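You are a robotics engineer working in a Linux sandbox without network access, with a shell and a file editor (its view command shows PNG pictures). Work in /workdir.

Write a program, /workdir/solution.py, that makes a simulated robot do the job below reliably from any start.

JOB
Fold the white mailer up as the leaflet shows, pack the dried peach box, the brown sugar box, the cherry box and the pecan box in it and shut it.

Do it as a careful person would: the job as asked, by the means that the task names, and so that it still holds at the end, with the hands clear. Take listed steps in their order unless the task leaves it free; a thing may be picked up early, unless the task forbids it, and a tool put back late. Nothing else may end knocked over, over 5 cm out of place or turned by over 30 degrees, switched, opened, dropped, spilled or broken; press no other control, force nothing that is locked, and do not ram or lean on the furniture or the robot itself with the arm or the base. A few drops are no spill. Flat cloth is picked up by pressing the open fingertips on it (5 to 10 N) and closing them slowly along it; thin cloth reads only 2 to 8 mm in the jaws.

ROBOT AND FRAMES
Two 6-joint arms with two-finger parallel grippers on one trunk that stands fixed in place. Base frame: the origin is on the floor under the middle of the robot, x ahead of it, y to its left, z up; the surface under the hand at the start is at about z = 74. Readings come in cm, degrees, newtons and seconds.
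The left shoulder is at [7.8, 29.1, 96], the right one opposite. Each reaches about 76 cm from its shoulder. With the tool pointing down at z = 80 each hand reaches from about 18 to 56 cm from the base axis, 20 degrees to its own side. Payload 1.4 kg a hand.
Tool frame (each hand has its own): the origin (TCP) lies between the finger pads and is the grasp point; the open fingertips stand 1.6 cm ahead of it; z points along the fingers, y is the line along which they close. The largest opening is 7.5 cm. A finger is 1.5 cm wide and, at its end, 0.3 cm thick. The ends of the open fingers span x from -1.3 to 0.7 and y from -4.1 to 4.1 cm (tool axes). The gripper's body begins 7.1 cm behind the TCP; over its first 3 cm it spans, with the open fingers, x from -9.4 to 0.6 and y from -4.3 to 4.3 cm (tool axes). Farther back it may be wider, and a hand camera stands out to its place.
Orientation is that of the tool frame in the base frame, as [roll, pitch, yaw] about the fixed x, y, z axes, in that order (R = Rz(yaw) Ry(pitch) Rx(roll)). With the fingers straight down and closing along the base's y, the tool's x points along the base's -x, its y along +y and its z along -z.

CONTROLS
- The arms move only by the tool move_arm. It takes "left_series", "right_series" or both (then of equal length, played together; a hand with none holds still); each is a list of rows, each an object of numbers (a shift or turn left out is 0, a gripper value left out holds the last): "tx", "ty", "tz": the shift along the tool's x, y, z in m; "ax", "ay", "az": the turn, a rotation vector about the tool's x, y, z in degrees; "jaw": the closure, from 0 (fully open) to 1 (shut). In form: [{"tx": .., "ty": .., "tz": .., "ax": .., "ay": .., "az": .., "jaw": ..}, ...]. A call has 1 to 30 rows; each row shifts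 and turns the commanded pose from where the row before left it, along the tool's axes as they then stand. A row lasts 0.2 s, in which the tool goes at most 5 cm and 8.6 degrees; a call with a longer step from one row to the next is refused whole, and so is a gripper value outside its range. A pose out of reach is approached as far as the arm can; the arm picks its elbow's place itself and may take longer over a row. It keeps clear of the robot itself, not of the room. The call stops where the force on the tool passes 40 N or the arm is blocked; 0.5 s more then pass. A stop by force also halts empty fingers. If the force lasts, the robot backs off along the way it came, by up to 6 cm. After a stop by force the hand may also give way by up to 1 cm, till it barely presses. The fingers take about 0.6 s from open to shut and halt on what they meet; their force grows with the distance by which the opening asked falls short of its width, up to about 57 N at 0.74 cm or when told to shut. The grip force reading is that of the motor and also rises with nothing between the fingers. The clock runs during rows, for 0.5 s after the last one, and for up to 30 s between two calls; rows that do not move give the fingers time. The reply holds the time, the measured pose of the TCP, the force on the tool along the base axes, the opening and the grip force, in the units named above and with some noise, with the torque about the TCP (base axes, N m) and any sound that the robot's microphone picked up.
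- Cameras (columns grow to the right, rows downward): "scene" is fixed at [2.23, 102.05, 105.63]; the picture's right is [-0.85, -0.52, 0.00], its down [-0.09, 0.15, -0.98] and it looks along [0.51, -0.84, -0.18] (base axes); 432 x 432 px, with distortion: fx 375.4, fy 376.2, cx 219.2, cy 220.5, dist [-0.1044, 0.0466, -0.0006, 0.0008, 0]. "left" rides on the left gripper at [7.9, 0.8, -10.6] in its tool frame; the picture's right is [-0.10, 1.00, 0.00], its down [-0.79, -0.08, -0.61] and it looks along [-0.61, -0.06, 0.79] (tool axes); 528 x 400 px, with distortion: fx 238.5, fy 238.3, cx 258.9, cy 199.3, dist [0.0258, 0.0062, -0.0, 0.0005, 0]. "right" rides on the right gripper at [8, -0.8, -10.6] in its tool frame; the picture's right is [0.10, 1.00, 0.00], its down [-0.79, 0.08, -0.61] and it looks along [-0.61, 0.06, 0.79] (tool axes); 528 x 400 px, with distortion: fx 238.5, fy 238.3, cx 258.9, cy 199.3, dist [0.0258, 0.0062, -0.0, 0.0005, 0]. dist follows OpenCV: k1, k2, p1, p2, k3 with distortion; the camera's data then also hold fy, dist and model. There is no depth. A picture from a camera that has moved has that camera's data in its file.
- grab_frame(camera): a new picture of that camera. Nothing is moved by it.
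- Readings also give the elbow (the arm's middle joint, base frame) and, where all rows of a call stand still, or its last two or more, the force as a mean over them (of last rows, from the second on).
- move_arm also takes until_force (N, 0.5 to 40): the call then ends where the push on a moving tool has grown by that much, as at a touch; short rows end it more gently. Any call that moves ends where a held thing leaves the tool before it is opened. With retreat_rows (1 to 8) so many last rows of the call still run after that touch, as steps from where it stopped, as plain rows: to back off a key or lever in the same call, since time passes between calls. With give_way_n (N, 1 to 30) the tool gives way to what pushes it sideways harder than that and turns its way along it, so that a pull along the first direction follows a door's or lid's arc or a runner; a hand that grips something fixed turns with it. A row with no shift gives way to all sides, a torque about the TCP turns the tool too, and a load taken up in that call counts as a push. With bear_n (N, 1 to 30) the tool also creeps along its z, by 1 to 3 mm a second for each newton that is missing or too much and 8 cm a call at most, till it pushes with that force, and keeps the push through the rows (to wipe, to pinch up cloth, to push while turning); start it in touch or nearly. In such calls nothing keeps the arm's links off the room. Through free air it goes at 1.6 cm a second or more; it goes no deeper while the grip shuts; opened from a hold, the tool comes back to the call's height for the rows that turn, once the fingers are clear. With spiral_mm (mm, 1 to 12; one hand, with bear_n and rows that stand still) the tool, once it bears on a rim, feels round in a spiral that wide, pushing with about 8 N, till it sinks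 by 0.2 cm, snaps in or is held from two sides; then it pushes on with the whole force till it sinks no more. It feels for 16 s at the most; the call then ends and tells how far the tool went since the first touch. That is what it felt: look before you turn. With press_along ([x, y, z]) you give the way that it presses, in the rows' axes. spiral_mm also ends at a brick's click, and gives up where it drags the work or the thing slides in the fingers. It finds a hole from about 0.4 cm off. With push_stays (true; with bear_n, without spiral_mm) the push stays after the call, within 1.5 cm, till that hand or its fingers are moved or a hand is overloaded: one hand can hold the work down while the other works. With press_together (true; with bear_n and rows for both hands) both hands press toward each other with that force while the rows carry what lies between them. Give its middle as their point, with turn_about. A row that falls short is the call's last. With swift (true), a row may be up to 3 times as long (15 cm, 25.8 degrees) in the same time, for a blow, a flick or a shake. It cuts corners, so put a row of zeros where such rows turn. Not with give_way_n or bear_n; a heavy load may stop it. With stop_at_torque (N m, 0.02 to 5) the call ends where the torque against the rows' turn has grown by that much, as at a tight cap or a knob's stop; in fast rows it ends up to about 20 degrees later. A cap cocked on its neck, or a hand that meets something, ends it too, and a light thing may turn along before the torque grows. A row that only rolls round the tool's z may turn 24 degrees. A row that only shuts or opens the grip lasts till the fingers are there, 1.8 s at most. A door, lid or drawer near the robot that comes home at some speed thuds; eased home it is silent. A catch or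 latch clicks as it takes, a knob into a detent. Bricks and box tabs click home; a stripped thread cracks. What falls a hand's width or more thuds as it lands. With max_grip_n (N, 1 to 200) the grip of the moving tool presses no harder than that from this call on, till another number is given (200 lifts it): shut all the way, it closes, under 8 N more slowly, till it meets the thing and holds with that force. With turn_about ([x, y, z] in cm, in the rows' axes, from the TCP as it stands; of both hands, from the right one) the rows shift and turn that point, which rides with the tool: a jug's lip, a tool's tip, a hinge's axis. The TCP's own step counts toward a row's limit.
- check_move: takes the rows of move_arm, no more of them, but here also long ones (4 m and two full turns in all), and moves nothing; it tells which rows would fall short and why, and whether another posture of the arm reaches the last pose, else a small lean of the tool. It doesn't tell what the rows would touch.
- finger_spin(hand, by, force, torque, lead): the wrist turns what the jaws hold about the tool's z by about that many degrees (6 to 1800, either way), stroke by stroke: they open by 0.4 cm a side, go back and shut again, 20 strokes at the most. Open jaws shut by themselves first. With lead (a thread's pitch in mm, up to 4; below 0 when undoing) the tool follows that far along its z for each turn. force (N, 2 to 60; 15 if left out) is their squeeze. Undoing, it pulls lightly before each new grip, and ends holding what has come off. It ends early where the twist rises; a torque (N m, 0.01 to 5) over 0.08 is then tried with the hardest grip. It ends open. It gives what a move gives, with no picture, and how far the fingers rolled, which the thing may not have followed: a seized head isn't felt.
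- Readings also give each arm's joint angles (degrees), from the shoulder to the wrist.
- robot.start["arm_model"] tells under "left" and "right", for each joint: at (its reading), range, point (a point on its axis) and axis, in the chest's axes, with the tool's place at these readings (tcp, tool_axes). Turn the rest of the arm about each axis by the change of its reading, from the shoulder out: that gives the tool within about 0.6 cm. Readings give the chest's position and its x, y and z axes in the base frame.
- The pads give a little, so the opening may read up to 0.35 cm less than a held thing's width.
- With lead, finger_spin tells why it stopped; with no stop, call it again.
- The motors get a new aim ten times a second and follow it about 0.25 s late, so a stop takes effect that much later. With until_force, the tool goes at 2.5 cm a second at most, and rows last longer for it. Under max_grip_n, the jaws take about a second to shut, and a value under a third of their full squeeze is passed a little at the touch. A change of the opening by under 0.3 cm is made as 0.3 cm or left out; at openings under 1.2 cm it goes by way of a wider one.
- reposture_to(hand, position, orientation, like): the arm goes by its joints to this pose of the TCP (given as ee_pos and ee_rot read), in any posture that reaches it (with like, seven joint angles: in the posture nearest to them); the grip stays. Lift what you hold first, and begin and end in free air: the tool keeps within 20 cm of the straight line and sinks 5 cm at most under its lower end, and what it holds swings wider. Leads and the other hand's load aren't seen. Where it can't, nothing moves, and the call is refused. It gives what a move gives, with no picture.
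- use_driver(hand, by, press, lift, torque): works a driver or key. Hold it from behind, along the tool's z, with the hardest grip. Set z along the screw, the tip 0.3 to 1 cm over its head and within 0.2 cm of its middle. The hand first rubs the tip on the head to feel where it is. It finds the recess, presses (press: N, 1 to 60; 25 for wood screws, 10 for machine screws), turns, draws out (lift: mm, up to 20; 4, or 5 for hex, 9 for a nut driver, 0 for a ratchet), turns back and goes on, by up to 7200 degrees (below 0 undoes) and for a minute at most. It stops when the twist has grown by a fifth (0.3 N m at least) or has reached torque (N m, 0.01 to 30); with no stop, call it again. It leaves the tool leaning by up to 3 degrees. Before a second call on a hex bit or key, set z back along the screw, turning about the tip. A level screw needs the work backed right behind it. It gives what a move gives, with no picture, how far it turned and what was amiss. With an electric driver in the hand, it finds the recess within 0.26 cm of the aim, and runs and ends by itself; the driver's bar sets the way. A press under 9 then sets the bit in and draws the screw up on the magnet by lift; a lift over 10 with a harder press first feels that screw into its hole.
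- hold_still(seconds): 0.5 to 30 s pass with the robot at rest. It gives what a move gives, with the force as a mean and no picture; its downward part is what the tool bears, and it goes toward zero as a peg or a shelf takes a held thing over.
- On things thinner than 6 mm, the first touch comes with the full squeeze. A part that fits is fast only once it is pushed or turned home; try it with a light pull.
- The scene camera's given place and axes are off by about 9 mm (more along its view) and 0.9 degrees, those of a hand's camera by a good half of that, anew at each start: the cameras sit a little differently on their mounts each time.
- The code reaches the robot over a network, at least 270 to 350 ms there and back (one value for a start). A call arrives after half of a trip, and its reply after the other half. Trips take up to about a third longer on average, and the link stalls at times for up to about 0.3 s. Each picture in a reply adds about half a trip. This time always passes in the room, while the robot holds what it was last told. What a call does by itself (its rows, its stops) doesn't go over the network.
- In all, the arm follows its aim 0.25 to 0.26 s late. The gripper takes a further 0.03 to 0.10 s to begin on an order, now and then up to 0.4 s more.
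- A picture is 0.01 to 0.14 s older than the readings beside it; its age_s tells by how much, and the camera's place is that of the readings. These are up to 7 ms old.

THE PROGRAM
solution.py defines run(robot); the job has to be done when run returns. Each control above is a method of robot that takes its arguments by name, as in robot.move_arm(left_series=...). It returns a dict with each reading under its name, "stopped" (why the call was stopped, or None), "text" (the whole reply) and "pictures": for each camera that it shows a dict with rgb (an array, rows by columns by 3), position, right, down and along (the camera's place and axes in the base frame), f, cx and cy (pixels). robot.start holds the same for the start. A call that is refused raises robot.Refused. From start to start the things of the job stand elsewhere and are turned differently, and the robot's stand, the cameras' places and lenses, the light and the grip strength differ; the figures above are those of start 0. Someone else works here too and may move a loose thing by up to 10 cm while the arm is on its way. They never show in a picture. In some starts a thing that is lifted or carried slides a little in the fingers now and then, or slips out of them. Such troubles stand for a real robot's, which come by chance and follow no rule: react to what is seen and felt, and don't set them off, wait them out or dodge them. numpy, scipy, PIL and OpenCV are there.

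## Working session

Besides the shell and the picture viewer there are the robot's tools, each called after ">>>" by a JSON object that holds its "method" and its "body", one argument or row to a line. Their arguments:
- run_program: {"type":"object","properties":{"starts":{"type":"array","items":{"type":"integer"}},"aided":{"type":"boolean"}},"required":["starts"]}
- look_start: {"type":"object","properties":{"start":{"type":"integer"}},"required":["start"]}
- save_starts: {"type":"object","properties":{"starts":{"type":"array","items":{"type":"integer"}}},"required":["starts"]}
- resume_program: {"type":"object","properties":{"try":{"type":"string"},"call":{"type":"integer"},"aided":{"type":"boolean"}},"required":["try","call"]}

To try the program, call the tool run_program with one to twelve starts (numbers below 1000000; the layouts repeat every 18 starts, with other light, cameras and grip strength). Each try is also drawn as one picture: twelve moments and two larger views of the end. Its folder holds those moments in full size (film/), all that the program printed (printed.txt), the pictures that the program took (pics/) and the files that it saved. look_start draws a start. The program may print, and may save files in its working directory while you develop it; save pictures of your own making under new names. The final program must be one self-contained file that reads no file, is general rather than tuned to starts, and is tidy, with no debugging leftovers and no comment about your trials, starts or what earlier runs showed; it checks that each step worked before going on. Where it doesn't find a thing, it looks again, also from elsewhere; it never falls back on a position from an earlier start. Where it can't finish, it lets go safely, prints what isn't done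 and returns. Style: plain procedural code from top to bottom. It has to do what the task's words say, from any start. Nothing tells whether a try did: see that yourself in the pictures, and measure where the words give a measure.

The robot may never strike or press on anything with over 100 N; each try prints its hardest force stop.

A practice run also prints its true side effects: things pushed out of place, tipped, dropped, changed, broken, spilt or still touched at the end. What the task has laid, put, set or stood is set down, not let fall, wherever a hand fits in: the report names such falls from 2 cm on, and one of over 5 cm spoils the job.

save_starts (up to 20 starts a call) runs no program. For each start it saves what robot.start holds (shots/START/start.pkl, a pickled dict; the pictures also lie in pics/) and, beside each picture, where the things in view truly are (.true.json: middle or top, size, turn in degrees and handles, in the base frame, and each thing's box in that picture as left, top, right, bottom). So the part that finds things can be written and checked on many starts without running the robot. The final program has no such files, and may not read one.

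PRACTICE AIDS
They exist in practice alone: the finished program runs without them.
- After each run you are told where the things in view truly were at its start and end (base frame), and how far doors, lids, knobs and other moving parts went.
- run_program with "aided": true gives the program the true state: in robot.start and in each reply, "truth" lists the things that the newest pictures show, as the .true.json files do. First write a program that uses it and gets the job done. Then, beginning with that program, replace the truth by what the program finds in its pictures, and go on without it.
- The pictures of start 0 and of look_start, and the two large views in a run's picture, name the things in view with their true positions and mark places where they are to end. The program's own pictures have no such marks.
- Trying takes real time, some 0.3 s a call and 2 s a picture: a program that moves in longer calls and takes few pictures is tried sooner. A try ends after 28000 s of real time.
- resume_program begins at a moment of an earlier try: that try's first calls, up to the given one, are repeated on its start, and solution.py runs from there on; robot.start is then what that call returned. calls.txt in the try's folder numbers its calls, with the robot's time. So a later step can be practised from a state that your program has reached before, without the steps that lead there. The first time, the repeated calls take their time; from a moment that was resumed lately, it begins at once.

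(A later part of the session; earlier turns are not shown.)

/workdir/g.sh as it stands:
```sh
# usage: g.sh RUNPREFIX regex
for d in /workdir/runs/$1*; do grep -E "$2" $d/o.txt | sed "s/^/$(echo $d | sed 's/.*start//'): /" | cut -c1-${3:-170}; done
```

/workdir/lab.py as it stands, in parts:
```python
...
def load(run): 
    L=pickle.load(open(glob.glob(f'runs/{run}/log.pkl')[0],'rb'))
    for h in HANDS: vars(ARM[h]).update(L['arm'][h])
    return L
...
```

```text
start 58: the program ran to its end; ended at 1259 s after 849 calls; force stops 0; side effects: none; picture: runs/102_start58/film.png
truly, at the start (base frame, cm): white mailer middle [35.0, 4.5, 74.1], turned -104.0 degrees; dried peach box middle [52.9, 28.7, 75.2], turned 97.0 degrees; white mailer inside top [35.4, 4.4, 74.3], turned -104.0 degrees; brown sugar box middle [48.5, -17.5, 75.2], turned -8.0 degrees; cherry box middle [50.8, 41.7, 75.0], turned 81.0 degrees; pecan box middle [63.7, -20.7, 75.0], turned 120.0 degrees; white mailer left front ear middle [28.6, 18.8, 74.1], turned to -0.0 degrees (shut 90.0, open 0.0); white mailer left outer wall middle [38.3, 17.6, 74.2], turned to 0.0 degrees (shut 90.0, open 0.0); white mailer front wall middle [25.5, 6.9, 74.1], turned to 0.0 degrees (shut 90.0, open 0.0); white mailer left wall top middle [39.3, 21.5, 74.2], turned to 0.0 degrees (shut 90.0, open 0.0); white mailer left inner wall middle [40.2, 25.3, 74.2], turned to 0.0 degrees (shut 90.0, open 0.0); white mailer left back ear middle [47.4, 14.1, 74.2], turned to 0.0 degrees (shut 90.0, open 0.0); white mailer back wall middle [44.5, 2.1, 74.2], turned to 0.0 degrees (shut 90.0, open 0.0); white mailer right front ear middle [22.6, -5.0, 74.2], turned to 0.0 degrees (shut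 90.0, open 0.0); white mailer right outer wall middle [31.7, -8.6, 74.2], turned to 0.0 degrees (shut 90.0, open 0.0); white mailer right inner wall middle [29.7, -16.2, 74.2], turned to 0.0 degrees (shut 90.0, open 0.0)
truly, at the end (base frame, cm): white mailer left wall top middle [41.2, 9.3, 81.4], turned to 92.0 degrees (shut 90.0, open 0.0); white mailer right wall top middle [39.8, -9.7, 81.4], turned to 92.2 degrees (shut 90.0, open 0.0); white mailer left lid wing middle [41.3, 8.5, 78.5], turned to 89.2 degrees (shut 90.0, open 0.0); white mailer right lid wing middle [40.0, -8.9, 78.5], turned to 89.2 degrees (shut 90.0, open 0.0); white mailer left outer wall middle [41.2, 9.6, 77.8], turned to 89.6 degrees (shut 90.0, open 0.0); white mailer right outer wall middle [39.8, -10.0, 77.8], turned to 89.6 degrees (shut 90.0, open 0.0); white mailer left inner wall middle [41.2, 8.9, 77.8], turned to 87.4 degrees (shut 90.0, open 0.0); white mailer right inner wall middle [39.8, -9.3, 77.8], turned to 87.2 degrees (shut 90.0, open 0.0); white mailer lid middle [40.6, -0.2, 81.2], turned to 91.5 degrees (shut 90.0, open 0.0); white mailer front wall middle [34.3, 0.3, 77.8], turned to 89.6 degrees (shut 90.0, open 0.0); white mailer back wall middle [46.6, -0.6, 77.8], turned to 90.7 degrees (shut 90.0, open 0.0); mailer leaflet middle [76.3, 39.7, 87.3], turned -90.0 degrees
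truly, parts that move: white mailer left front ear turns from 90 (shut) to 0 (open) degrees: -0 at the start, -75.9 to 164.8 on the way, 89.6 at the end; white mailer left outer wall turns from 90 (shut) to 0 (open) degrees: 0 at the start, 0 to 90.6 on the way, 89.6 at the end; white mailer front wall turns from 90 (shut) to 0 (open) degrees: 0 at the start, 0 to 160.7 on the way, 89.6 at the end; white mailer left wall top turns from 90 (shut) to 0 (open) degrees: 0 at the start, 0 to 97.1 on the way, 92 at the end; white mailer left inner wall turns from 90 (shut) to 0 (open) degrees: 0 at the start, 0 to 110.5 on the way, 87.4 at the end; white mailer left back ear turns from 90 (shut) to 0 (open) degrees: 0 at the start, -78.9 to 163 on the way, 89.6 at the end; white mailer back wall turns from 90 (shut) to 0 (open) degrees: 0 at the start, 0 to 161.9 on the way, 90.7 at the end; white mailer right front ear turns from 90 (shut) to 0 (open) degrees: 0 at the start, -74.9 to 167.8 on the way, 89.6 at the end
While trying to pack the brown sugar box: the brown sugar box is not in the hand
The mailer is folded, packed and shut.

start 59: the program ran to its end; ended at 1252 s after 828 calls; force stops 0; side effects: none; picture: runs/102_start59/film.png
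truly, at the start (base frame, cm): white mailer middle [39.6, -4.9, 74.1], turned -103.0 degrees; dried peach box middle [57.0, 34.0, 75.2], turned 83.0 degrees; white mailer inside top [40.0, -5.0, 74.3], turned -103.0 degrees; brown sugar box middle [52.3, -26.9, 75.2], turned 175.0 degrees; cherry box middle [50.6, 23.7, 75.0], turned 6.0 degrees; pecan box middle [33.8, -37.4, 75.0], turned -101.0 degrees; white mailer right wall top middle [35.7, -21.9, 74.1], turned to 0.0 degrees (shut 90.0, open 0.0); white mailer right outer wall middle [36.6, -18.1, 74.1], turned to -0.0 degrees (shut 90.0, open 0.0); white mailer right inner wall middle [34.9, -25.8, 74.1], turned to 0.0 degrees (shut 90.0, open 0.0); white mailer right back ear middle [46.3, -19.0, 74.1], turned to 0.0 degrees (shut 90.0, open 0.0); white mailer right front ear middle [27.5, -14.7, 74.1], turned to -0.0 degrees (shut 90.0, open 0.0); white mailer back wall middle [49.2, -7.1, 74.1], turned to -0.0 degrees (shut 90.0, open 0.0); white mailer right lid wing middle [56.0, -20.4, 74.1], turned to 0.0 degrees (shut 90.0, open 0.0); white mailer left front ear middle [32.9, 9.2, 74.1], turned to -0.0 degrees (shut 90.0, open 0.0); white mailer front wall middle [30.1, -2.7, 74.1], turned to 0.0 degrees (shut 90.0, open 0.0); white mailer left wall top middle [43.5, 12.2, 74.1], turned to 0.0 degrees (shut 90.0, open 0.0)
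truly, at the end (base frame, cm): white mailer left wall top middle [41.1, 9.1, 81.4], turned to 92.8 degrees (shut 90.0, open 0.0); white mailer right wall top middle [39.3, -9.8, 81.4], turned to 91.7 degrees (shut 90.0, open 0.0); white mailer left lid wing middle [41.2, 8.3, 78.5], turned to 89.2 degrees (shut 90.0, open 0.0); white mailer left outer wall middle [41.2, 9.4, 77.8], turned to 89.6 degrees (shut 90.0, open 0.0); white mailer right lid wing middle [39.6, -9.1, 78.5], turned to 89.2 degrees (shut 90.0, open 0.0); white mailer left inner wall middle [41.1, 8.7, 77.8], turned to 86.7 degrees (shut 90.0, open 0.0); white mailer right outer wall middle [39.3, -10.2, 77.8], turned to 89.6 degrees (shut 90.0, open 0.0); white mailer right inner wall middle [39.4, -9.5, 77.8], turned to 87.7 degrees (shut 90.0, open 0.0); white mailer lid middle [40.3, -0.4, 81.2], turned to 91.5 degrees (shut 90.0, open 0.0); white mailer front wall middle [34.1, 0.2, 77.8], turned to 89.6 degrees (shut 90.0, open 0.0); white mailer back wall middle [46.3, -1.0, 77.8], turned to 90.7 degrees (shut 90.0, open 0.0); mailer leaflet middle [76.5, 31.9, 87.3], turned -89.0 degrees
truly, parts that move: white mailer right wall top turns from 90 (shut) to 0 (open) degrees: 0 at the start, 0 to 99.8 on the way, 91.7 at the end; white mailer right outer wall turns from 90 (shut) to 0 (open) degrees: -0 at the start, -0.5 to 90.4 on the way, 89.6 at the end; white mailer right inner wall turns from 90 (shut) to 0 (open) degrees: 0 at the start, -1.7 to 104.4 on the way, 87.7 at the end; white mailer right back ear turns from 90 (shut) to 0 (open) degrees: 0 at the start, -78.9 to 155 on the way, 89.6 at the end; white mailer right front ear turns from 90 (shut) to 0 (open) degrees: -0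 at the start, -76.3 to 160.6 on the way, 89.5 at the end; white mailer back wall turns from 90 (shut) to 0 (open) degrees: -0 at the start, -0 to 161.9 on the way, 90.7 at the end; white mailer right lid wing turns from 90 (shut) to 0 (open) degrees: 0 at the start, -0.7 to 98.2 on the way, 89.2 at the end; white mailer left front ear turns from 90 (shut) to 0 (open) degrees: -0 at the start, -76.3 to 162.7 on the way, 89.6 at the end
While trying to set the cherry box aside: the cherry box is not in the hand
The mailer is folded, packed and shut.

start 60: the program ran to its end; ended at 1235 s after 823 calls; force stops 0; side effects: none; picture: runs/102_start60/film.png
truly, at the start (base frame, cm): white mailer middle [34.9, 3.4, 74.1], turned -72.0 degrees; dried peach box middle [46.0, 46.1, 75.2], turned 73.0 degrees; white mailer inside top [35.3, 3.6, 74.3], turned -72.0 degrees; brown sugar box middle [49.0, -23.8, 75.2], turned -106.0 degrees; cherry box middle [35.4, 35.2, 75.0], turned -123.0 degrees; pecan box middle [68.8, -11.2, 75.0], turned -26.0 degrees; white mailer right front ear middle [29.5, -11.2, 74.1], turned to -0.0 degrees (shut 90.0, open 0.0); white mailer right outer wall middle [39.0, -9.4, 74.1], turned to -0.0 degrees (shut 90.0, open 0.0); white mailer right wall top middle [40.3, -13.2, 74.1], turned to 0.0 degrees (shut 90.0, open 0.0); white mailer front wall middle [25.6, 0.5, 74.1], turned to 0.0 degrees (shut 90.0, open 0.0); white mailer left outer wall middle [30.8, 16.3, 74.1], turned to 0.0 degrees (shut 90.0, open 0.0); white mailer left wall top middle [29.6, 20.1, 74.1], turned to 0.0 degrees (shut 90.0, open 0.0); white mailer right inner wall middle [41.5, -16.9, 74.1], turned to 0.0 degrees (shut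 90.0, open 0.0); white mailer left inner wall middle [28.3, 23.8, 74.1], turned to 0.0 degrees (shut 90.0, open 0.0); white mailer left front ear middle [21.9, 12.2, 74.1], turned to -0.0 degrees (shut 90.0, open 0.0); white mailer right back ear middle [47.9, -5.3, 74.1], turned to 0.0 degrees (shut 90.0, open 0.0)
truly, at the end (base frame, cm): white mailer left wall top middle [39.4, 9.5, 81.4], turned to 92.4 degrees (shut 90.0, open 0.0); white mailer right wall top middle [39.1, -9.5, 81.4], turned to 92.0 degrees (shut 90.0, open 0.0); white mailer left lid wing middle [39.5, 8.7, 78.5], turned to 89.2 degrees (shut 90.0, open 0.0); white mailer right lid wing middle [39.3, -8.8, 78.5], turned to 89.2 degrees (shut 90.0, open 0.0); white mailer left outer wall middle [39.4, 9.8, 77.8], turned to 89.6 degrees (shut 90.0, open 0.0); white mailer right outer wall middle [39.1, -9.9, 77.8], turned to 89.6 degrees (shut 90.0, open 0.0); white mailer left inner wall middle [39.4, 9.1, 77.8], turned to 87.1 degrees (shut 90.0, open 0.0); white mailer right inner wall middle [39.1, -9.1, 77.8], turned to 87.4 degrees (shut 90.0, open 0.0); white mailer lid middle [39.3, 0.0, 81.2], turned to 91.5 degrees (shut 90.0, open 0.0); white mailer back wall middle [45.3, -0.1, 77.8], turned to 90.7 degrees (shut 90.0, open 0.0); white mailer front wall middle [33.1, 0.1, 77.8], turned to 89.6 degrees (shut 90.0, open 0.0)
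truly, parts that move: white mailer right front ear turns from 90 (shut) to 0 (open) degrees: -0 at the start, -74.5 to 165.9 on the way, 89.6 at the end; white mailer right outer wall turns from 90 (shut) to 0 (open) degrees: -0 at the start, -0.1 to 90.4 on the way, 89.6 at the end; white mailer right wall top turns from 90 (shut) to 0 (open) degrees: 0 at the start, 0 to 99.7 on the way, 92 at the end; white mailer front wall turns from 90 (shut) to 0 (open) degrees: 0 at the start, 0 to 160.6 on the way, 89.6 at the end; white mailer left outer wall turns from 90 (shut) to 0 (open) degrees: 0 at the start, 0 to 90.5 on the way, 89.6 at the end; white mailer left wall top turns from 90 (shut) to 0 (open) degrees: 0 at the start, 0 to 98.3 on the way, 92.4 at the end; white mailer right inner wall turns from 90 (shut) to 0 (open) degrees: 0 at the start, 0 to 110.7 on the way, 87.4 at the end; white mailer left inner wall turns from 90 (shut) to 0 (open) degrees: 0 at the start, 0 to 110 on the way, 87.1 at the end
The mailer is folded, packed and shut.

start 61: the program ran to its end; ended at 1035 s after 700 calls; force stops 0; side effects: none; picture: runs/102_start61/film.png
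truly, at the start (base frame, cm): white mailer middle [29.0, -5.1, 74.1], turned -77.0 degrees; dried peach box middle [38.4, 25.6, 75.2], turned -87.0 degrees; white mailer inside top [29.4, -5.0, 74.3], turned -77.0 degrees; brown sugar box middle [38.9, -36.5, 75.2], turned 67.0 degrees; cherry box middle [55.5, 19.7, 75.0], turned -116.0 degrees; pecan box middle [53.0, -33.4, 75.0], turned 111.0 degrees; white mailer left back ear middle [35.7, 9.0, 74.1], turned to 0.0 degrees (shut 90.0, open 0.0); white mailer right wall top middle [32.8, -22.2, 74.1], turned to 0.0 degrees (shut 90.0, open 0.0); white mailer right inner wall middle [33.7, -26.0, 74.1], turned to 0.0 degrees (shut 90.0, open 0.0); white mailer left outer wall middle [26.0, 8.1, 74.1], turned to 0.0 degrees (shut 90.0, open 0.0); white mailer right outer wall middle [32.0, -18.3, 74.1], turned to -0.0 degrees (shut 90.0, open 0.0); white mailer left wall top middle [25.1, 11.9, 74.1], turned to 0.0 degrees (shut 90.0, open 0.0); white mailer right back ear middle [41.1, -14.9, 74.1], turned to 0.0 degrees (shut 90.0, open 0.0); white mailer left inner wall middle [24.3, 15.8, 74.1], turned to 0.0 degrees (shut 90.0, open 0.0); white mailer back wall middle [38.6, -2.9, 74.1], turned to -0.0 degrees (shut 90.0, open 0.0); white mailer left lid wing middle [45.4, 10.3, 74.1], turned to 0.0 degrees (shut 90.0, open 0.0)
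truly, at the end (base frame, cm): white mailer middle [40.1, 0.0, 74.1], turned -91.0 degrees; dried peach box middle [40.6, 3.7, 75.5], turned -2.0 degrees; white mailer inside top [40.5, 0.0, 74.3], turned -91.0 degrees; brown sugar box middle [40.5, -3.5, 75.5], turned 0.0 degrees; cherry box middle [40.4, 3.6, 77.7], turned 178.0 degrees; pecan box middle [50.2, -37.6, 76.3], turned 179.0 degrees; white mailer right wall top middle [39.9, -9.5, 81.4], turned to 93.2 degrees (shut 90.0, open 0.0); white mailer left wall top middle [40.4, 9.5, 81.4], turned to 93.2 degrees (shut 90.0, open 0.0); white mailer right outer wall middle [39.9, -9.9, 77.8], turned to 89.6 degrees (shut 90.0, open 0.0); white mailer left lid wing middle [50.6, 11.0, 86.1], turned to 22.1 degrees (shut 90.0, open 0.0); white mailer left outer wall middle [40.4, 9.8, 77.8], turned to 89.6 degrees (shut 90.0, open 0.0); white mailer right inner wall middle [39.9, -9.1, 77.8], turned to 86.2 degrees (shut 90.0, open 0.0); white mailer left inner wall middle [40.4, 9.1, 77.8], turned to 86.2 degrees (shut 90.0, open 0.0); white mailer right lid wing middle [50.7, -11.7, 85.4], turned to 1.2 degrees (shut 90.0, open 0.0); white mailer right back ear middle [43.3, -9.6, 77.7], turned to 89.5 degrees (shut 90.0, open 0.0); white mailer left back ear middle [43.8, 9.4, 77.7], turned to 89.5 degrees (shut 90.0, open 0.0)
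truly, parts that move: white mailer left back ear turns from 90 (shut) to 0 (open) degrees: 0 at the start, -78.9 to 164.2 on the way, 89.5 at the end; white mailer right wall top turns from 90 (shut) to 0 (open) degrees: 0 at the start, 0 to 99.8 on the way, 93.2 at the end; white mailer right inner wall turns from 90 (shut) to 0 (open) degrees: 0 at the start, 0 to 112.7 on the way, 86.2 at the end; white mailer left outer wall turns from 90 (shut) to 0 (open) degrees: 0 at the start, 0 to 90.7 on the way, 89.6 at the end; white mailer right outer wall turns from 90 (shut) to 0 (open) degrees: -0 at the start, -0.3 to 90.4 on the way, 89.6 at the end; white mailer left wall top turns from 90 (shut) to 0 (open) degrees: 0 at the start, 0 to 98.6 on the way, 93.2 at the end; white mailer right back ear turns from 90 (shut) to 0 (open) degrees: 0 at the start, -78.9 to 155.1 on the way, 89.5 at the end; white mailer left inner wall turns from 90 (shut) to 0 (open) degrees: 0 at the start, 0 to 110.1 on the way, 86.2 at the end
While trying to pack the pecan box: the pecan box is not in the hand
Stopped: the pecan box is not to be seen. Not done: pack the boxes, shut the mailer.

start 62: the program ran to its end; ended at 1146 s after 799 calls; force stops 0; side effects: none; picture: runs/102_start62/film.png
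truly, at the start (base frame, cm): white mailer middle [32.7, 4.1, 74.1], turned -80.0 degrees; dried peach box middle [43.3, 41.8, 75.2], turned -15.0 degrees; white mailer inside top [33.1, 4.2, 74.3], turned -80.0 degrees; brown sugar box middle [66.3, -23.3, 75.2], turned -114.0 degrees; cherry box middle [50.4, 32.1, 75.0], turned 45.0 degrees; pecan box middle [53.8, -26.1, 75.0], turned 8.0 degrees; white mailer left outer wall middle [30.3, 17.4, 74.1], turned to 0.0 degrees (shut 90.0, open 0.0); white mailer left wall top middle [29.6, 21.4, 74.1], turned to 0.0 degrees (shut 90.0, open 0.0); white mailer left front ear middle [21.0, 14.5, 74.1], turned to -0.0 degrees (shut 90.0, open 0.0); white mailer left back ear middle [40.0, 17.9, 74.1], turned to 0.0 degrees (shut 90.0, open 0.0); white mailer left inner wall middle [28.9, 25.2, 74.1], turned to 0.0 degrees (shut 90.0, open 0.0); white mailer front wall middle [23.0, 2.4, 74.1], turned to 0.0 degrees (shut 90.0, open 0.0); white mailer back wall middle [42.3, 5.8, 74.1], turned to -0.0 degrees (shut 90.0, open 0.0); white mailer left lid wing middle [49.8, 18.8, 74.1], turned to 0.0 degrees (shut 90.0, open 0.0); white mailer lid middle [51.8, 7.5, 74.1], turned to -0.0 degrees (shut 90.0, open 0.0); white mailer right outer wall middle [35.0, -9.2, 74.1], turned to -0.0 degrees (shut 90.0, open 0.0)
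truly, at the end (base frame, cm): white mailer left wall top middle [39.8, 9.4, 81.4], turned to 91.9 degrees (shut 90.0, open 0.0); white mailer right wall top middle [38.7, -9.6, 81.4], turned to 92.0 degrees (shut 90.0, open 0.0); white mailer left lid wing middle [39.9, 8.7, 78.5], turned to 89.2 degrees (shut 90.0, open 0.0); white mailer left outer wall middle [39.8, 9.8, 77.8], turned to 89.6 degrees (shut 90.0, open 0.0); white mailer left inner wall middle [39.8, 9.1, 77.8], turned to 87.6 degrees (shut 90.0, open 0.0); white mailer right lid wing middle [38.9, -8.8, 78.5], turned to 89.2 degrees (shut 90.0, open 0.0); white mailer right outer wall middle [38.7, -9.9, 77.8], turned to 89.6 degrees (shut 90.0, open 0.0); white mailer right inner wall middle [38.7, -9.2, 77.8], turned to 87.5 degrees (shut 90.0, open 0.0); white mailer lid middle [39.3, -0.1, 81.2], turned to 91.5 degrees (shut 90.0, open 0.0); white mailer back wall middle [45.3, -0.4, 77.8], turned to 90.7 degrees (shut 90.0, open 0.0); white mailer tuck flap middle [33.4, 0.3, 77.7], turned to 88.2 degrees (shut 90.0, open 0.0); white mailer front wall middle [33.1, 0.3, 77.8], turned to 89.6 degrees (shut 90.0, open 0.0)
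truly, parts that move: white mailer left outer wall turns from 90 (shut) to 0 (open) degrees: 0 at the start, 0 to 90.6 on the way, 89.6 at the end; white mailer left wall top turns from 90 (shut) to 0 (open) degrees: 0 at the start, 0 to 98.4 on the way, 91.9 at the end; white mailer left front ear turns from 90 (shut) to 0 (open) degrees: -0 at the start, -76.6 to 164.9 on the way, 89.6 at the end; white mailer left back ear turns from 90 (shut) to 0 (open) degrees: 0 at the start, -78.9 to 163 on the way, 89.6 at the end; white mailer left inner wall turns from 90 (shut) to 0 (open) degrees: 0 at the start, 0 to 109.2 on the way, 87.6 at the end; white mailer front wall turns from 90 (shut) to 0 (open) degrees: 0 at the start, 0 to 160.9 on the way, 89.6 at the end; white mailer back wall turns from 90 (shut) to 0 (open) degrees: -0 at the start, -0 to 162 on the way, 90.7 at the end; white mailer left lid wing turns from 90 (shut) to 0 (open) degrees: 0 at the start, 0 to 90.3 on the way, 89.2 at the end
The mailer is folded, packed and shut.

start 63: the program ran to its end; ended at 1223 s after 849 calls; force stops 0; side effects: none; picture: runs/102_start63/film.png
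truly, at the start (base frame, cm): white mailer middle [32.7, -8.9, 74.1], turned -96.0 degrees; dried peach box middle [49.9, 15.7, 75.2], turned -158.0 degrees; white mailer inside top [33.1, -9.0, 74.3], turned -96.0 degrees; brown sugar box middle [58.2, -31.2, 75.2], turned -18.0 degrees; cherry box middle [38.1, 25.1, 75.0], turned 136.0 degrees; pecan box middle [53.8, -42.3, 75.0], turned -35.0 degrees; white mailer left front ear middle [24.4, 4.3, 74.1], turned to -0.0 degrees (shut 90.0, open 0.0); white mailer left outer wall middle [34.1, 4.5, 74.1], turned to 0.0 degrees (shut 90.0, open 0.0); white mailer left wall top middle [34.5, 8.5, 74.1], turned to 0.0 degrees (shut 90.0, open 0.0); white mailer left inner wall middle [35.0, 12.4, 74.1], turned to 0.0 degrees (shut 90.0, open 0.0); white mailer front wall middle [23.0, -7.9, 74.1], turned to 0.0 degrees (shut 90.0, open 0.0); white mailer left back ear middle [43.6, 2.3, 74.1], turned to 0.0 degrees (shut 90.0, open 0.0); white mailer right inner wall middle [30.5, -30.2, 74.1], turned to 0.0 degrees (shut 90.0, open 0.0); white mailer back wall middle [42.5, -9.9, 74.1], turned to -0.0 degrees (shut 90.0, open 0.0); white mailer right wall top middle [30.9, -26.3, 74.1], turned to 0.0 degrees (shut 90.0, open 0.0); white mailer right front ear middle [21.8, -20.1, 74.1], turned to -0.0 degrees (shut 90.0, open 0.0)
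truly, at the end (base frame, cm): white mailer right wall top middle [38.6, -9.1, 81.4], turned to 91.8 degrees (shut 90.0, open 0.0); white mailer left wall top middle [39.7, 9.9, 81.4], turned to 91.8 degrees (shut 90.0, open 0.0); white mailer right lid wing middle [38.8, -8.3, 78.5], turned to 89.2 degrees (shut 90.0, open 0.0); white mailer left lid wing middle [39.8, 9.1, 78.5], turned to 89.2 degrees (shut 90.0, open 0.0); white mailer right outer wall middle [38.6, -9.4, 77.8], turned to 89.6 degrees (shut 90.0, open 0.0); white mailer right inner wall middle [38.6, -8.7, 77.8], turned to 87.6 degrees (shut 90.0, open 0.0); white mailer left outer wall middle [39.7, 10.2, 77.8], turned to 89.6 degrees (shut 90.0, open 0.0); white mailer left inner wall middle [39.7, 9.5, 77.8], turned to 87.7 degrees (shut 90.0, open 0.0); white mailer lid middle [39.2, 0.4, 81.2], turned to 91.5 degrees (shut 90.0, open 0.0); white mailer front wall middle [33.0, 0.7, 77.8], turned to 89.6 degrees (shut 90.0, open 0.0); white mailer back wall middle [45.3, 0.0, 77.8], turned to 90.7 degrees (shut 90.0, open 0.0); mailer leaflet middle [75.0, 25.0, 87.3], turned -89.0 degrees
truly, parts that move: white mailer left front ear turns from 90 (shut) to 0 (open) degrees: -0 at the start, -76.9 to 168.9 on the way, 89.6 at the end; white mailer left outer wall turns from 90 (shut) to 0 (open) degrees: 0 at the start, 0 to 90.7 on the way, 89.6 at the end; white mailer left wall top turns from 90 (shut) to 0 (open) degrees: 0 at the start, 0 to 98.9 on the way, 91.8 at the end; white mailer left inner wall turns from 90 (shut) to 0 (open) degrees: 0 at the start, 0 to 110 on the way, 87.7 at the end; white mailer front wall turns from 90 (shut) to 0 (open) degrees: 0 at the start, 0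 to 161 on the way, 89.6 at the end; white mailer left back ear turns from 90 (shut) to 0 (open) degrees: 0 at the start, -78.9 to 162.6 on the way, 89.6 at the end; white mailer right inner wall turns from 90 (shut) to 0 (open) degrees: 0 at the start, -0.8 to 111.6 on the way, 87.6 at the end; white mailer back wall turns from 90 (shut) to 0 (open) degrees: -0 at the start, -0 to 162 on the way, 90.7 at the end
While trying to set the dried peach box aside: the dried peach box is not in the hand
The mailer is folded, packed and shut.
```

```bash
cd /workdir; cp -r src old/src_102; cp solution.py old/solution_102.py; cat > endv.py <<'E'
import glob,sys,json,numpy as np
from PIL import Image,ImageDraw
# per run: the last look before the wings are folded, and the last look of all
ds=sorted(glob.glob(f'runs/{sys.argv[1]}*')); W,H=240,200; out=Image.new('RGB',(6*W,H*((len(ds)+2)//3)))
for i,d in enumerate(ds):
    ps=sorted(glob.glob(d+'/pics/*_left.png'),key=lambda p:int(p.split('/')[-1].split('_')[0]))
    pos=[json.load(open(p[:-3]+'json'))['position'] for p in ps]
    k=[j for j in range(len(ps)) if abs(pos[j][0]-31)<4 and abs(pos[j][1]-pos[-1][1])<3 and abs(pos[j][2]-pos[-1][2])<2]
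    for j,p in enumerate((ps[k[-1]] if k else ps[-2],ps[-1])):
        im=Image.open(p).crop((110,20,410,270)).resize((W,H)); ImageDraw.Draw(im).text((3,3),d.split('start')[1],fill=(255,0,0)); out.paste(im,((i%3*2+j)*W,i//3*H))
out.save('v/end.png')
E
python3 endv.py 102; tail -75 runs/102_start61/calls.txt | awk '{printf "%s:%s:%s ", $1,$2,substr($4,1,2)}'
```

```text
626:947.6:ch 627:948.8:mo 628:949.1:gr 629:949.9:ch 630:953.7:mo 631:954.1:ch 632:955.5:mo 633:955.9:ch 634:957.3:mo 635:957.6:ch 636:959.2:mo 637:959.6:ch 638:961.0:mo 639:961.4:ch 640:962.6:mo 641:962.9:ch 642:964.4:mo 643:964.7:ch 644:967.0:mo 645:968.0:re 646:969.1:re 647:969.4:ch 648:970.8:mo 649:971.2:ch 650:974.5:mo 651:974.8:gr 652:975.3:gr 653:975.8:ch 654:978.9:mo 655:979.2:gr 656:979.7:gr 657:982.6:ch 658:985.6:mo 659:985.9:gr 660:987.0:gr 661:988.1:ch 662:990.9:mo 663:991.3:gr 664:992.3:gr 665:993.4:ch 666:997.0:mo 667:997.3:gr 668:998.3:gr 669:999.3:ch 670:1001.3:mo 671:1001.6:gr 672:1002.6:gr 673:1003.6:ch 674:1006.7:mo 675:1007.0:gr 676:1008.0:gr 677:1009.0:ch 678:1012.4:mo 679:1012.7:gr 680:1013.6:gr 681:1014.6:ch 682:1018.4:mo 683:1018.8:gr 684:1019.8:gr 685:1021.0:ch 686:1022.7:mo 687:1023.0:ch 688:1024.5:mo 689:1024.8:ch 690:1026.2:mo 691:1026.6:ch 692:1028.0:mo 693:1028.3:ch 694:1029.6:mo 695:1029.9:ch 696:1031.2:mo 697:1031.5:ch 698:1033.0:mo 699:1034.0:re 700:1035.1:re 
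```

View /workdir/v/end.png

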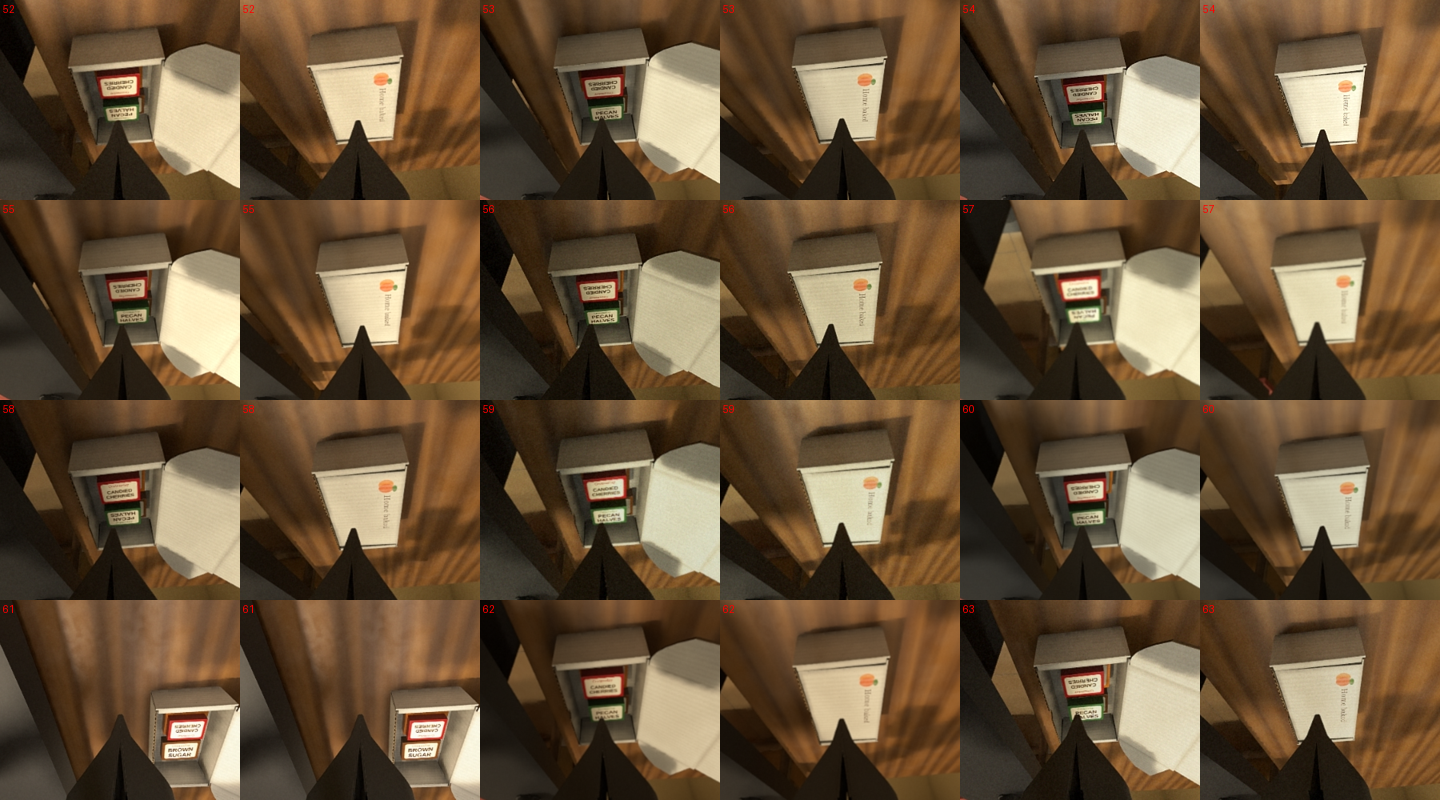

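```bash
cd /workdir; cat > mm.py <<'E'
import sys,glob
from PIL import Image,ImageDraw
# mm.py RUNDIR cols call...
d,c=sys.argv[1],int(sys.argv[2]); ps=[p for k in sys.argv[3:] for p in sorted(glob.glob(f'runs/{d}/pics/{int(k):03d}_*.png'))]
W,H=1400//c,1400//c*400//528; out=Image.new('RGB',(W*c,H*((len(ps)+c-1)//c)))
for i,p in enumerate(ps):
    im=Image.open(p).convert('RGB').resize((W,H)); ImageDraw.Draw(im).text((3,3),p.split('/')[-1],fill=(255,0,0)); out.paste(im,(i%c*W,i//c*H))
out.save('v/m.png')
E
ls runs/102_start61/pics | grep png | tail -34 | paste -s; python3 mm.py 102_start61 3 625 628 660 668 672 676; ls runs/102_start61 runs/102_start61/film
```

```text
602_right.png	611_right.png	625_right.png	630_left.png	631_right.png	634_left.png	635_right.png	640_left.png	643_left.png	652_left.png	666_left.png	671_left.png	672_right.png	675_left.png	676_right.png	681_right.png	705_left.png	706_right.png	709_left.png	710_right.png	713_left.png	714_right.png	717_left.png	718_right.png	721_left.png	722_right.png	725_left.png	726_right.png	729_left.png	730_right.png	733_left.png	734_right.png	738_left.png	739_right.png
runs/102_start61:
calls.txt
film
film.png
pics
printed.txt
solution.py

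runs/102_start61/film:
00_0s.png
01_41s.png
02_85s.png
03_127s.png
04_179s.png
05_253s.png
06_319s.png
07_457s.png
08_632s.png
09_786s.png
10_918s.png
11_1035s.png
```

View /workdir/v/m.png

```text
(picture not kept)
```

```bash
cd /workdir; python3 mm.py 102_start61 3 681 706 714 722 726 730; sed -n 620,634p runs/102_start61/calls.txt
```

```text
620 937.6 s check_move
621 940.8 s move_arm
622 941.1 s grab_frame
623 941.6 s grab_frame
624 943.4 s check_move
625 947.2 s move_arm
626 947.6 s check_move
627 948.8 s move_arm
628 949.1 s grab_frame
629 949.9 s check_move
630 953.7 s move_arm
631 954.1 s check_move
632 955.5 s move_arm
633 955.9 s check_move
634 957.3 s move_arm
```

View /workdir/v/m.png

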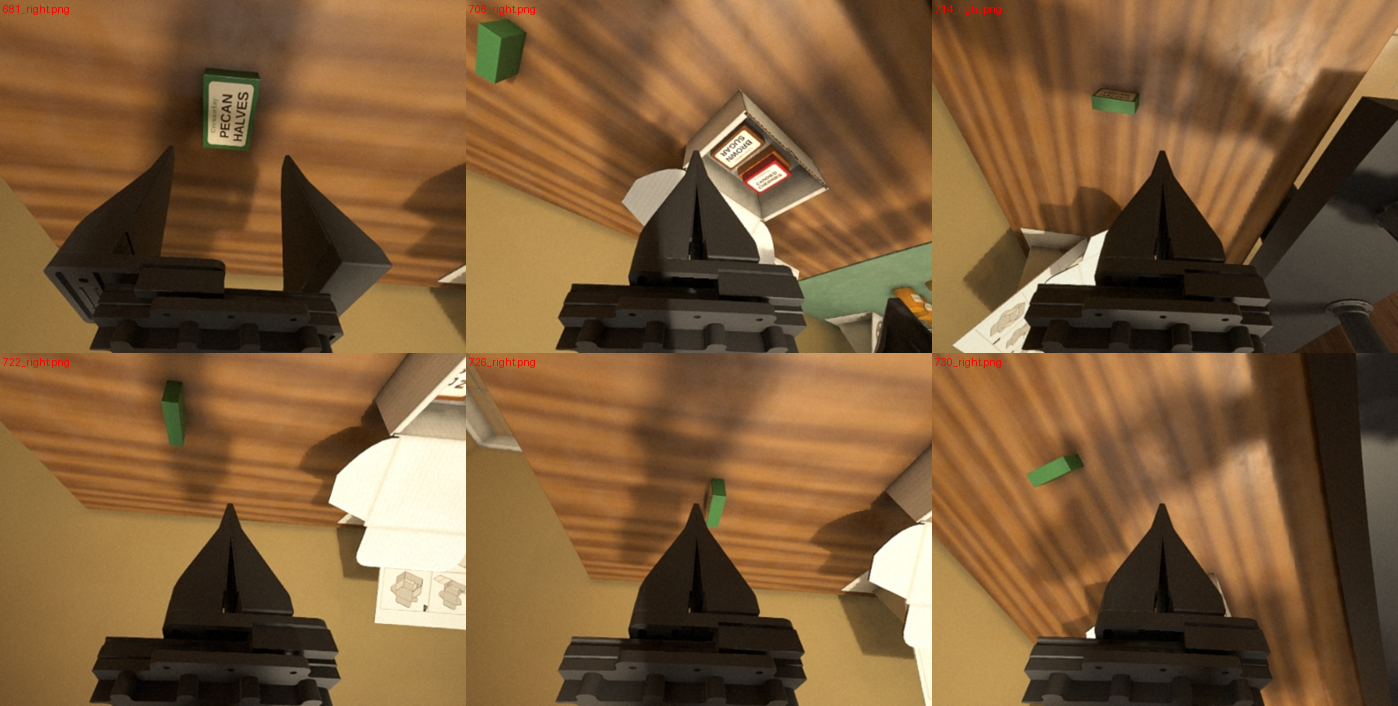

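```bash
cd /workdir; python3 - <<'E'
import glob
for d in sorted(glob.glob('runs/102*')):
    L=[l.split() for l in open(d+'/calls.txt') if l[0].isdigit()]
    for i,l in enumerate(L):
        if l[3].startswith('repo') and not L[i-1][3].startswith('repo'):
            print(d[-2:],l[0],' '.join(f"{L[j][3][0]}{float(L[j][1])-float(L[j-1][1]):.1f}" if L[j][3][0]=='m' else 'G' for j in range(i-30,i-14) if L[j][3][0]!='c'))
E
for r in 086 088 092; do sh g.sh $r "TROUBLE|moved" 130; done
```

```text
52 432 G G m3.9 m7.3 m4.0 m1.9 m4.4 m1.8 m3.8
52 720 m1.2 G m2.2 m3.0 G G m3.1 G G m3.8 m2.9
53 620 m3.0 m1.2 G m3.6 G m1.1 m1.1 m2.9 m1.2
54 599 m2.4 m3.0 G G m3.0 G G m4.0 m1.4 G m7.9
56 149 m1.2 G m4.1 m1.2 G m3.6 G m1.1 m2.0 m1.1
56 571 m5.0 G G m3.0 G G m4.0 m1.2 G m5.6 G
57 608 m3.3 m1.3 G m5.5 G m1.1 m1.1 m3.7 m1.3
58 572 G G m3.1 G G m3.8 m1.3 G m3.6 G m1.1
59 100 G m2.8 G G m3.7 G G m2.3 m1.3 G m4.1
61 645 m2.3 m3.3 G G m3.2 G G m3.8 m1.2 G m3.8
61 699 m2.0 G G m3.1 G G m3.4 G G m3.8 G G
63 121 m2.2 m1.6 m1.6 m1.2 G m3.2 m1.2 G m8.3
12: 102 TROUBLE the brown sugar box is not in the hand park:927>carry:893>require:796 
13: 272 TROUBLE the dried peach box is not in the hand pack:1459>pick_up:887>carry:893 
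14: 335 TROUBLE left hand out of reach, approached as far as the arm can: row  fold_wings:1533>move:326>play:310 
16: 70 TROUBLE the cherry box is not in the hand park:927>carry:893>require:796 
17: 120 TROUBLE left hand out of reach, approached as far as the arm can: row  raise_front_wall:1300>go:330>move:326 
17: 137 TROUBLE left hand out of reach, approached as far as the arm can: row  raise_front_wall:1300>go:330>move:326 
17: 154 TROUBLE left hand out of reach, approached as far as the arm can: row  raise_front_wall:1300>go:330>move:326 
3: 72 TROUBLE the cherry box is not in the hand park:926>carry:893>require:796 
3: 99 TROUBLE the cherry box is not where it was park:930>look_at_box:848 
3: 114 TROUBLE the brown sugar box is not in the hand park:926>carry:893>require:796 
3: 140 TROUBLE stopped in row 19 (right hand): the arm was blocked (hand on s drag_blank:1157>move:326>play:310 
3: 144 TROUBLE right hand out of reach, approached as far as the arm can: row raise_back_wall:1258>achieve:1647>free_hands:1632 
4: 100 TROUBLE the pecan box is not where it was park:930>look_at_box:848 
6: 100 TROUBLE the pecan box is not where it was park:930>look_at_box:848 
19: 531 TROUBLE the brown sugar box is not in the hand pack:1477>pick_up:902>carry:908 
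22: 325 TROUBLE the side panel does not come up roll_side_wall:1427>require:807 
22: 371 TROUBLE the side panel does not come up roll_side_wall:1427>require:807 lO=1 lt=11 lI=5 
28: 531 TROUBLE the brown sugar box is not in the hand pack:1524>carry:926>require:812 
28: 617 TROUBLE the cherry box is not in the hand pack:1525>carry:926>require:812 
28: 814 TROUBLE the pictures show that it has not worked require:812 
28: 867 TROUBLE the pictures show that it has not worked require:812 
28: 920 TROUBLE the pictures show that it has not worked require:812 
28: 973 TROUBLE the pictures show that it has not worked require:812 
28: 1067 TROUBLE the pictures show that it has not worked require:812 
28: 1134 TROUBLE the pictures show that it has not worked require:812 
28: 1201 TROUBLE the pictures show that it has not worked require:812 
28: 1229 TROUBLE stopped in row 17 (left hand): the force on the tool passed it tuck_flap:1661>move:347>play:331 
30: 509 TROUBLE the dried peach box is not in the hand pack:1521>pick_up:916>carry:926 
32: 302 TROUBLE the pictures show that it has not worked require:812 
32: 348 TROUBLE stopped in row 6 (left hand): the arm was blocked; the command roll_side_wall:1484>go:351>move:347 
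32: 418 TROUBLE the pictures show that it has not worked require:812 
32: 464 TROUBLE stopped in row 6 (left hand): the arm was blocked; the command roll_side_wall:1484>go:351>move:347 
32: 534 TROUBLE the pictures show that it has not worked require:812 
38: 257 TROUBLE stopped in row 8 (left hand): the force on the tool passed its raise_front_wall:1344>go:351>move:347 
39: 240 TROUBLE stopped in row 8 (left hand): the force on the tool passed its raise_front_wall:1344>go:351>move:347 
```

```bash
cd /workdir; export OMP_NUM_THREADS=1; cat bx.py | head -12; python3 - <<'E'
import pickle,numpy as np
np.set_printoptions(precision=1,suppress=True,linewidth=200)
for d,c,n in (('100_start51',139,'cherry'),('100_start45',87,'cherry'),('092_start30',509,'dried peach'),('088_start19',531,'brown sugar'),('086_start13',272,'dried peach')):
    L=pickle.load(open(f'runs/{d}/calls.pkl','rb'))['log']; print(d)
    for e in L:
        if c-7<=e[0]<=c+4 and e[1]=='move_arm':
            b=e[3].get(n+' box'); r=e[2]
            if b: h='left' if b[1]>0 else 'right'; print(' ',e[0],r['t'],np.array(r[h+'_ee_pos']),r[h+'_width'],np.array(b),str(r['stopped'])[:50])
E
```

```text
from lab import *
import sys
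from multiprocessing import Pool
def feats(view,size,place,top):
    ring = np.array([(a, b, 0) for s in (1, -1) for t in np.linspace(-.7, .7, 8) for a, b in ((s, t), (t, s))])
    ins=np.arange(-.3,1.21,.05)
    px=np.array([project(view, (ring*(np.divide(size,2)) - inset*np.trunc(ring)) @ rot_z(place[2]).T + [*place[:2], TABLE + top]) for inset in ins])
    return np.stack([sample(view.rgb[...,i],px) for i in range(3)],-1)
def one(run):
    cv2.setNumThreads(1); L=load(run); out=[]
    for v in L['views'][20:]:
        if 'look' in v: continue
100_start51
  134 182.1 [53.1 28.3 84.1] 7.49 [ 53.9  28.2  75.  144.    0. ] None
  136 183.7 [53.3 28.3 83.9] 7.49 [ 53.9  28.2  75.  144.    0. ] None
  139 192.4 [54.4 28.8 77.7] 0.0 [ 54.   31.4  75.  148.    0. ] None
  141 194.6 [54.4 28.7 77.8] 0.0 [ 54.   31.4  75.  148.    0. ] None
  143 196.3 [54.4 28.7 77.9] 0.0 [ 54.   31.4  75.  148.    0. ] None
100_start45
  80 124.3 [36.9 42.1 94. ] 0.0 [ 38.1  25.1  75.  136.    0. ] None
  84 129.4 [37.9 25.5 83.6] 7.48 [ 38.1  25.1  75.  136.    0. ] None
  86 131.0 [38.  25.6 83.4] 7.48 [ 46.5  24.2  75.  137.    0. ] None
  89 133.6 [39.4 27.3 86.5] 7.48 [ 46.5  24.2  75.  137.    0. ] None
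092_start30
  504 778.2 [45.2 39.5 83.3] 7.48 [46.2 39.6 75.2  0.   0. ] None
  506 779.7 [45.4 39.6 83.3] 7.48 [46.2 39.6 75.2  0.   0. ] None
  509 788.9 [45.2 40.  76.2] 0.0 [50.8 41.9 75.2  2.   0. ] None
  511 790.6 [45.2 40.  76.2] 0.0 [50.8 41.9 75.2  2.   0. ] None
  513 792.3 [45.2 40.  76.2] 0.0 [50.8 41.9 75.2  2.   0. ] None
088_start19
  524 806.2 [ 37.5 -39.2  84. ] 7.51 [ 38.4 -38.8  75.2 180.    0. ] None
  526 807.8 [ 37.7 -39.2  84. ] 7.51 [ 38.4 -38.8  75.2 180.    0. ] None
  529 812.6 [ 37.5 -39.2  76.7] 4.81 [  39.2  -30.1   75.2 -176.     0. ] None
  531 814.0 [ 37.9 -39.3  78.4] 2.7 [  39.2  -30.1   75.2 -176.     0. ] None
  533 815.9 [ 37.9 -39.3  78.7] 0.0 [  39.2  -30.1   75.2 -176.     0. ] None
  535 817.6 [ 37.9 -39.4  78.8] 0.0 [  39.2  -30.1   75.2 -176.     0. ] None
086_start13
  265 671.9 [41.1 13.7 96.2] 0.0 [ 45.8  40.7  75.2 174.    0. ] None
  268 679.4 [44.9 41.1 83.2] 7.46 [ 45.8  40.7  75.2 174.    0. ] None
  269 680.6 [44.9 41.2 83.1] 7.46 [ 45.8  40.7  75.2 174.    0. ] None
  271 689.6 [44.8 41.2 76. ] 0.0 [ 44.2  33.5  75.2 176.    0. ] None
  272 690.6 [45.  41.2 77.6] 0.0 [ 44.2  33.5  75.2 176.    0. ] None
  273 692.2 [45.2 41.2 78.2] 0.0 [ 44.2  33.5  75.2 176.    0. ] None
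  274 693.4 [44.4 41.5 81.5] 0.0 [ 44.2  33.5  75.2 176.    0. ] None
  275 694.9 [44.1 41.4 81.4] 0.0 [ 44.2  33.5  75.2 176.    0. ] None
  276 696.1 [44.1 41.4 81.4] 0.0 [ 44.2  33.5  75.2 176.    0. ] None
```

```bash
cd /workdir; ls runs/102_start52/pics | grep png | awk -F_ '($1>420 && $1<520) || ($1>735 && $1<830)' | paste -s
```

```text
444_left.png	445_right.png	448_left.png	449_right.png	483_left.png	484_right.png	487_left.png	488_right.png	492_left.png	493_right.png	496_left.png	497_right.png	500_left.png	501_right.png	506_left.png	507_right.png	510_left.png	511_right.png	746_right.png	751_left.png	752_right.png	755_left.png	756_right.png	781_left.png	782_right.png	786_left.png	787_right.png	802_left.png	803_right.png	806_left.png	807_right.png
```

```bash
cd /workdir; python3 mm.py 102_start52 3 449 484 488 755 756 781 782 786 787
```

```text
(no output)
```

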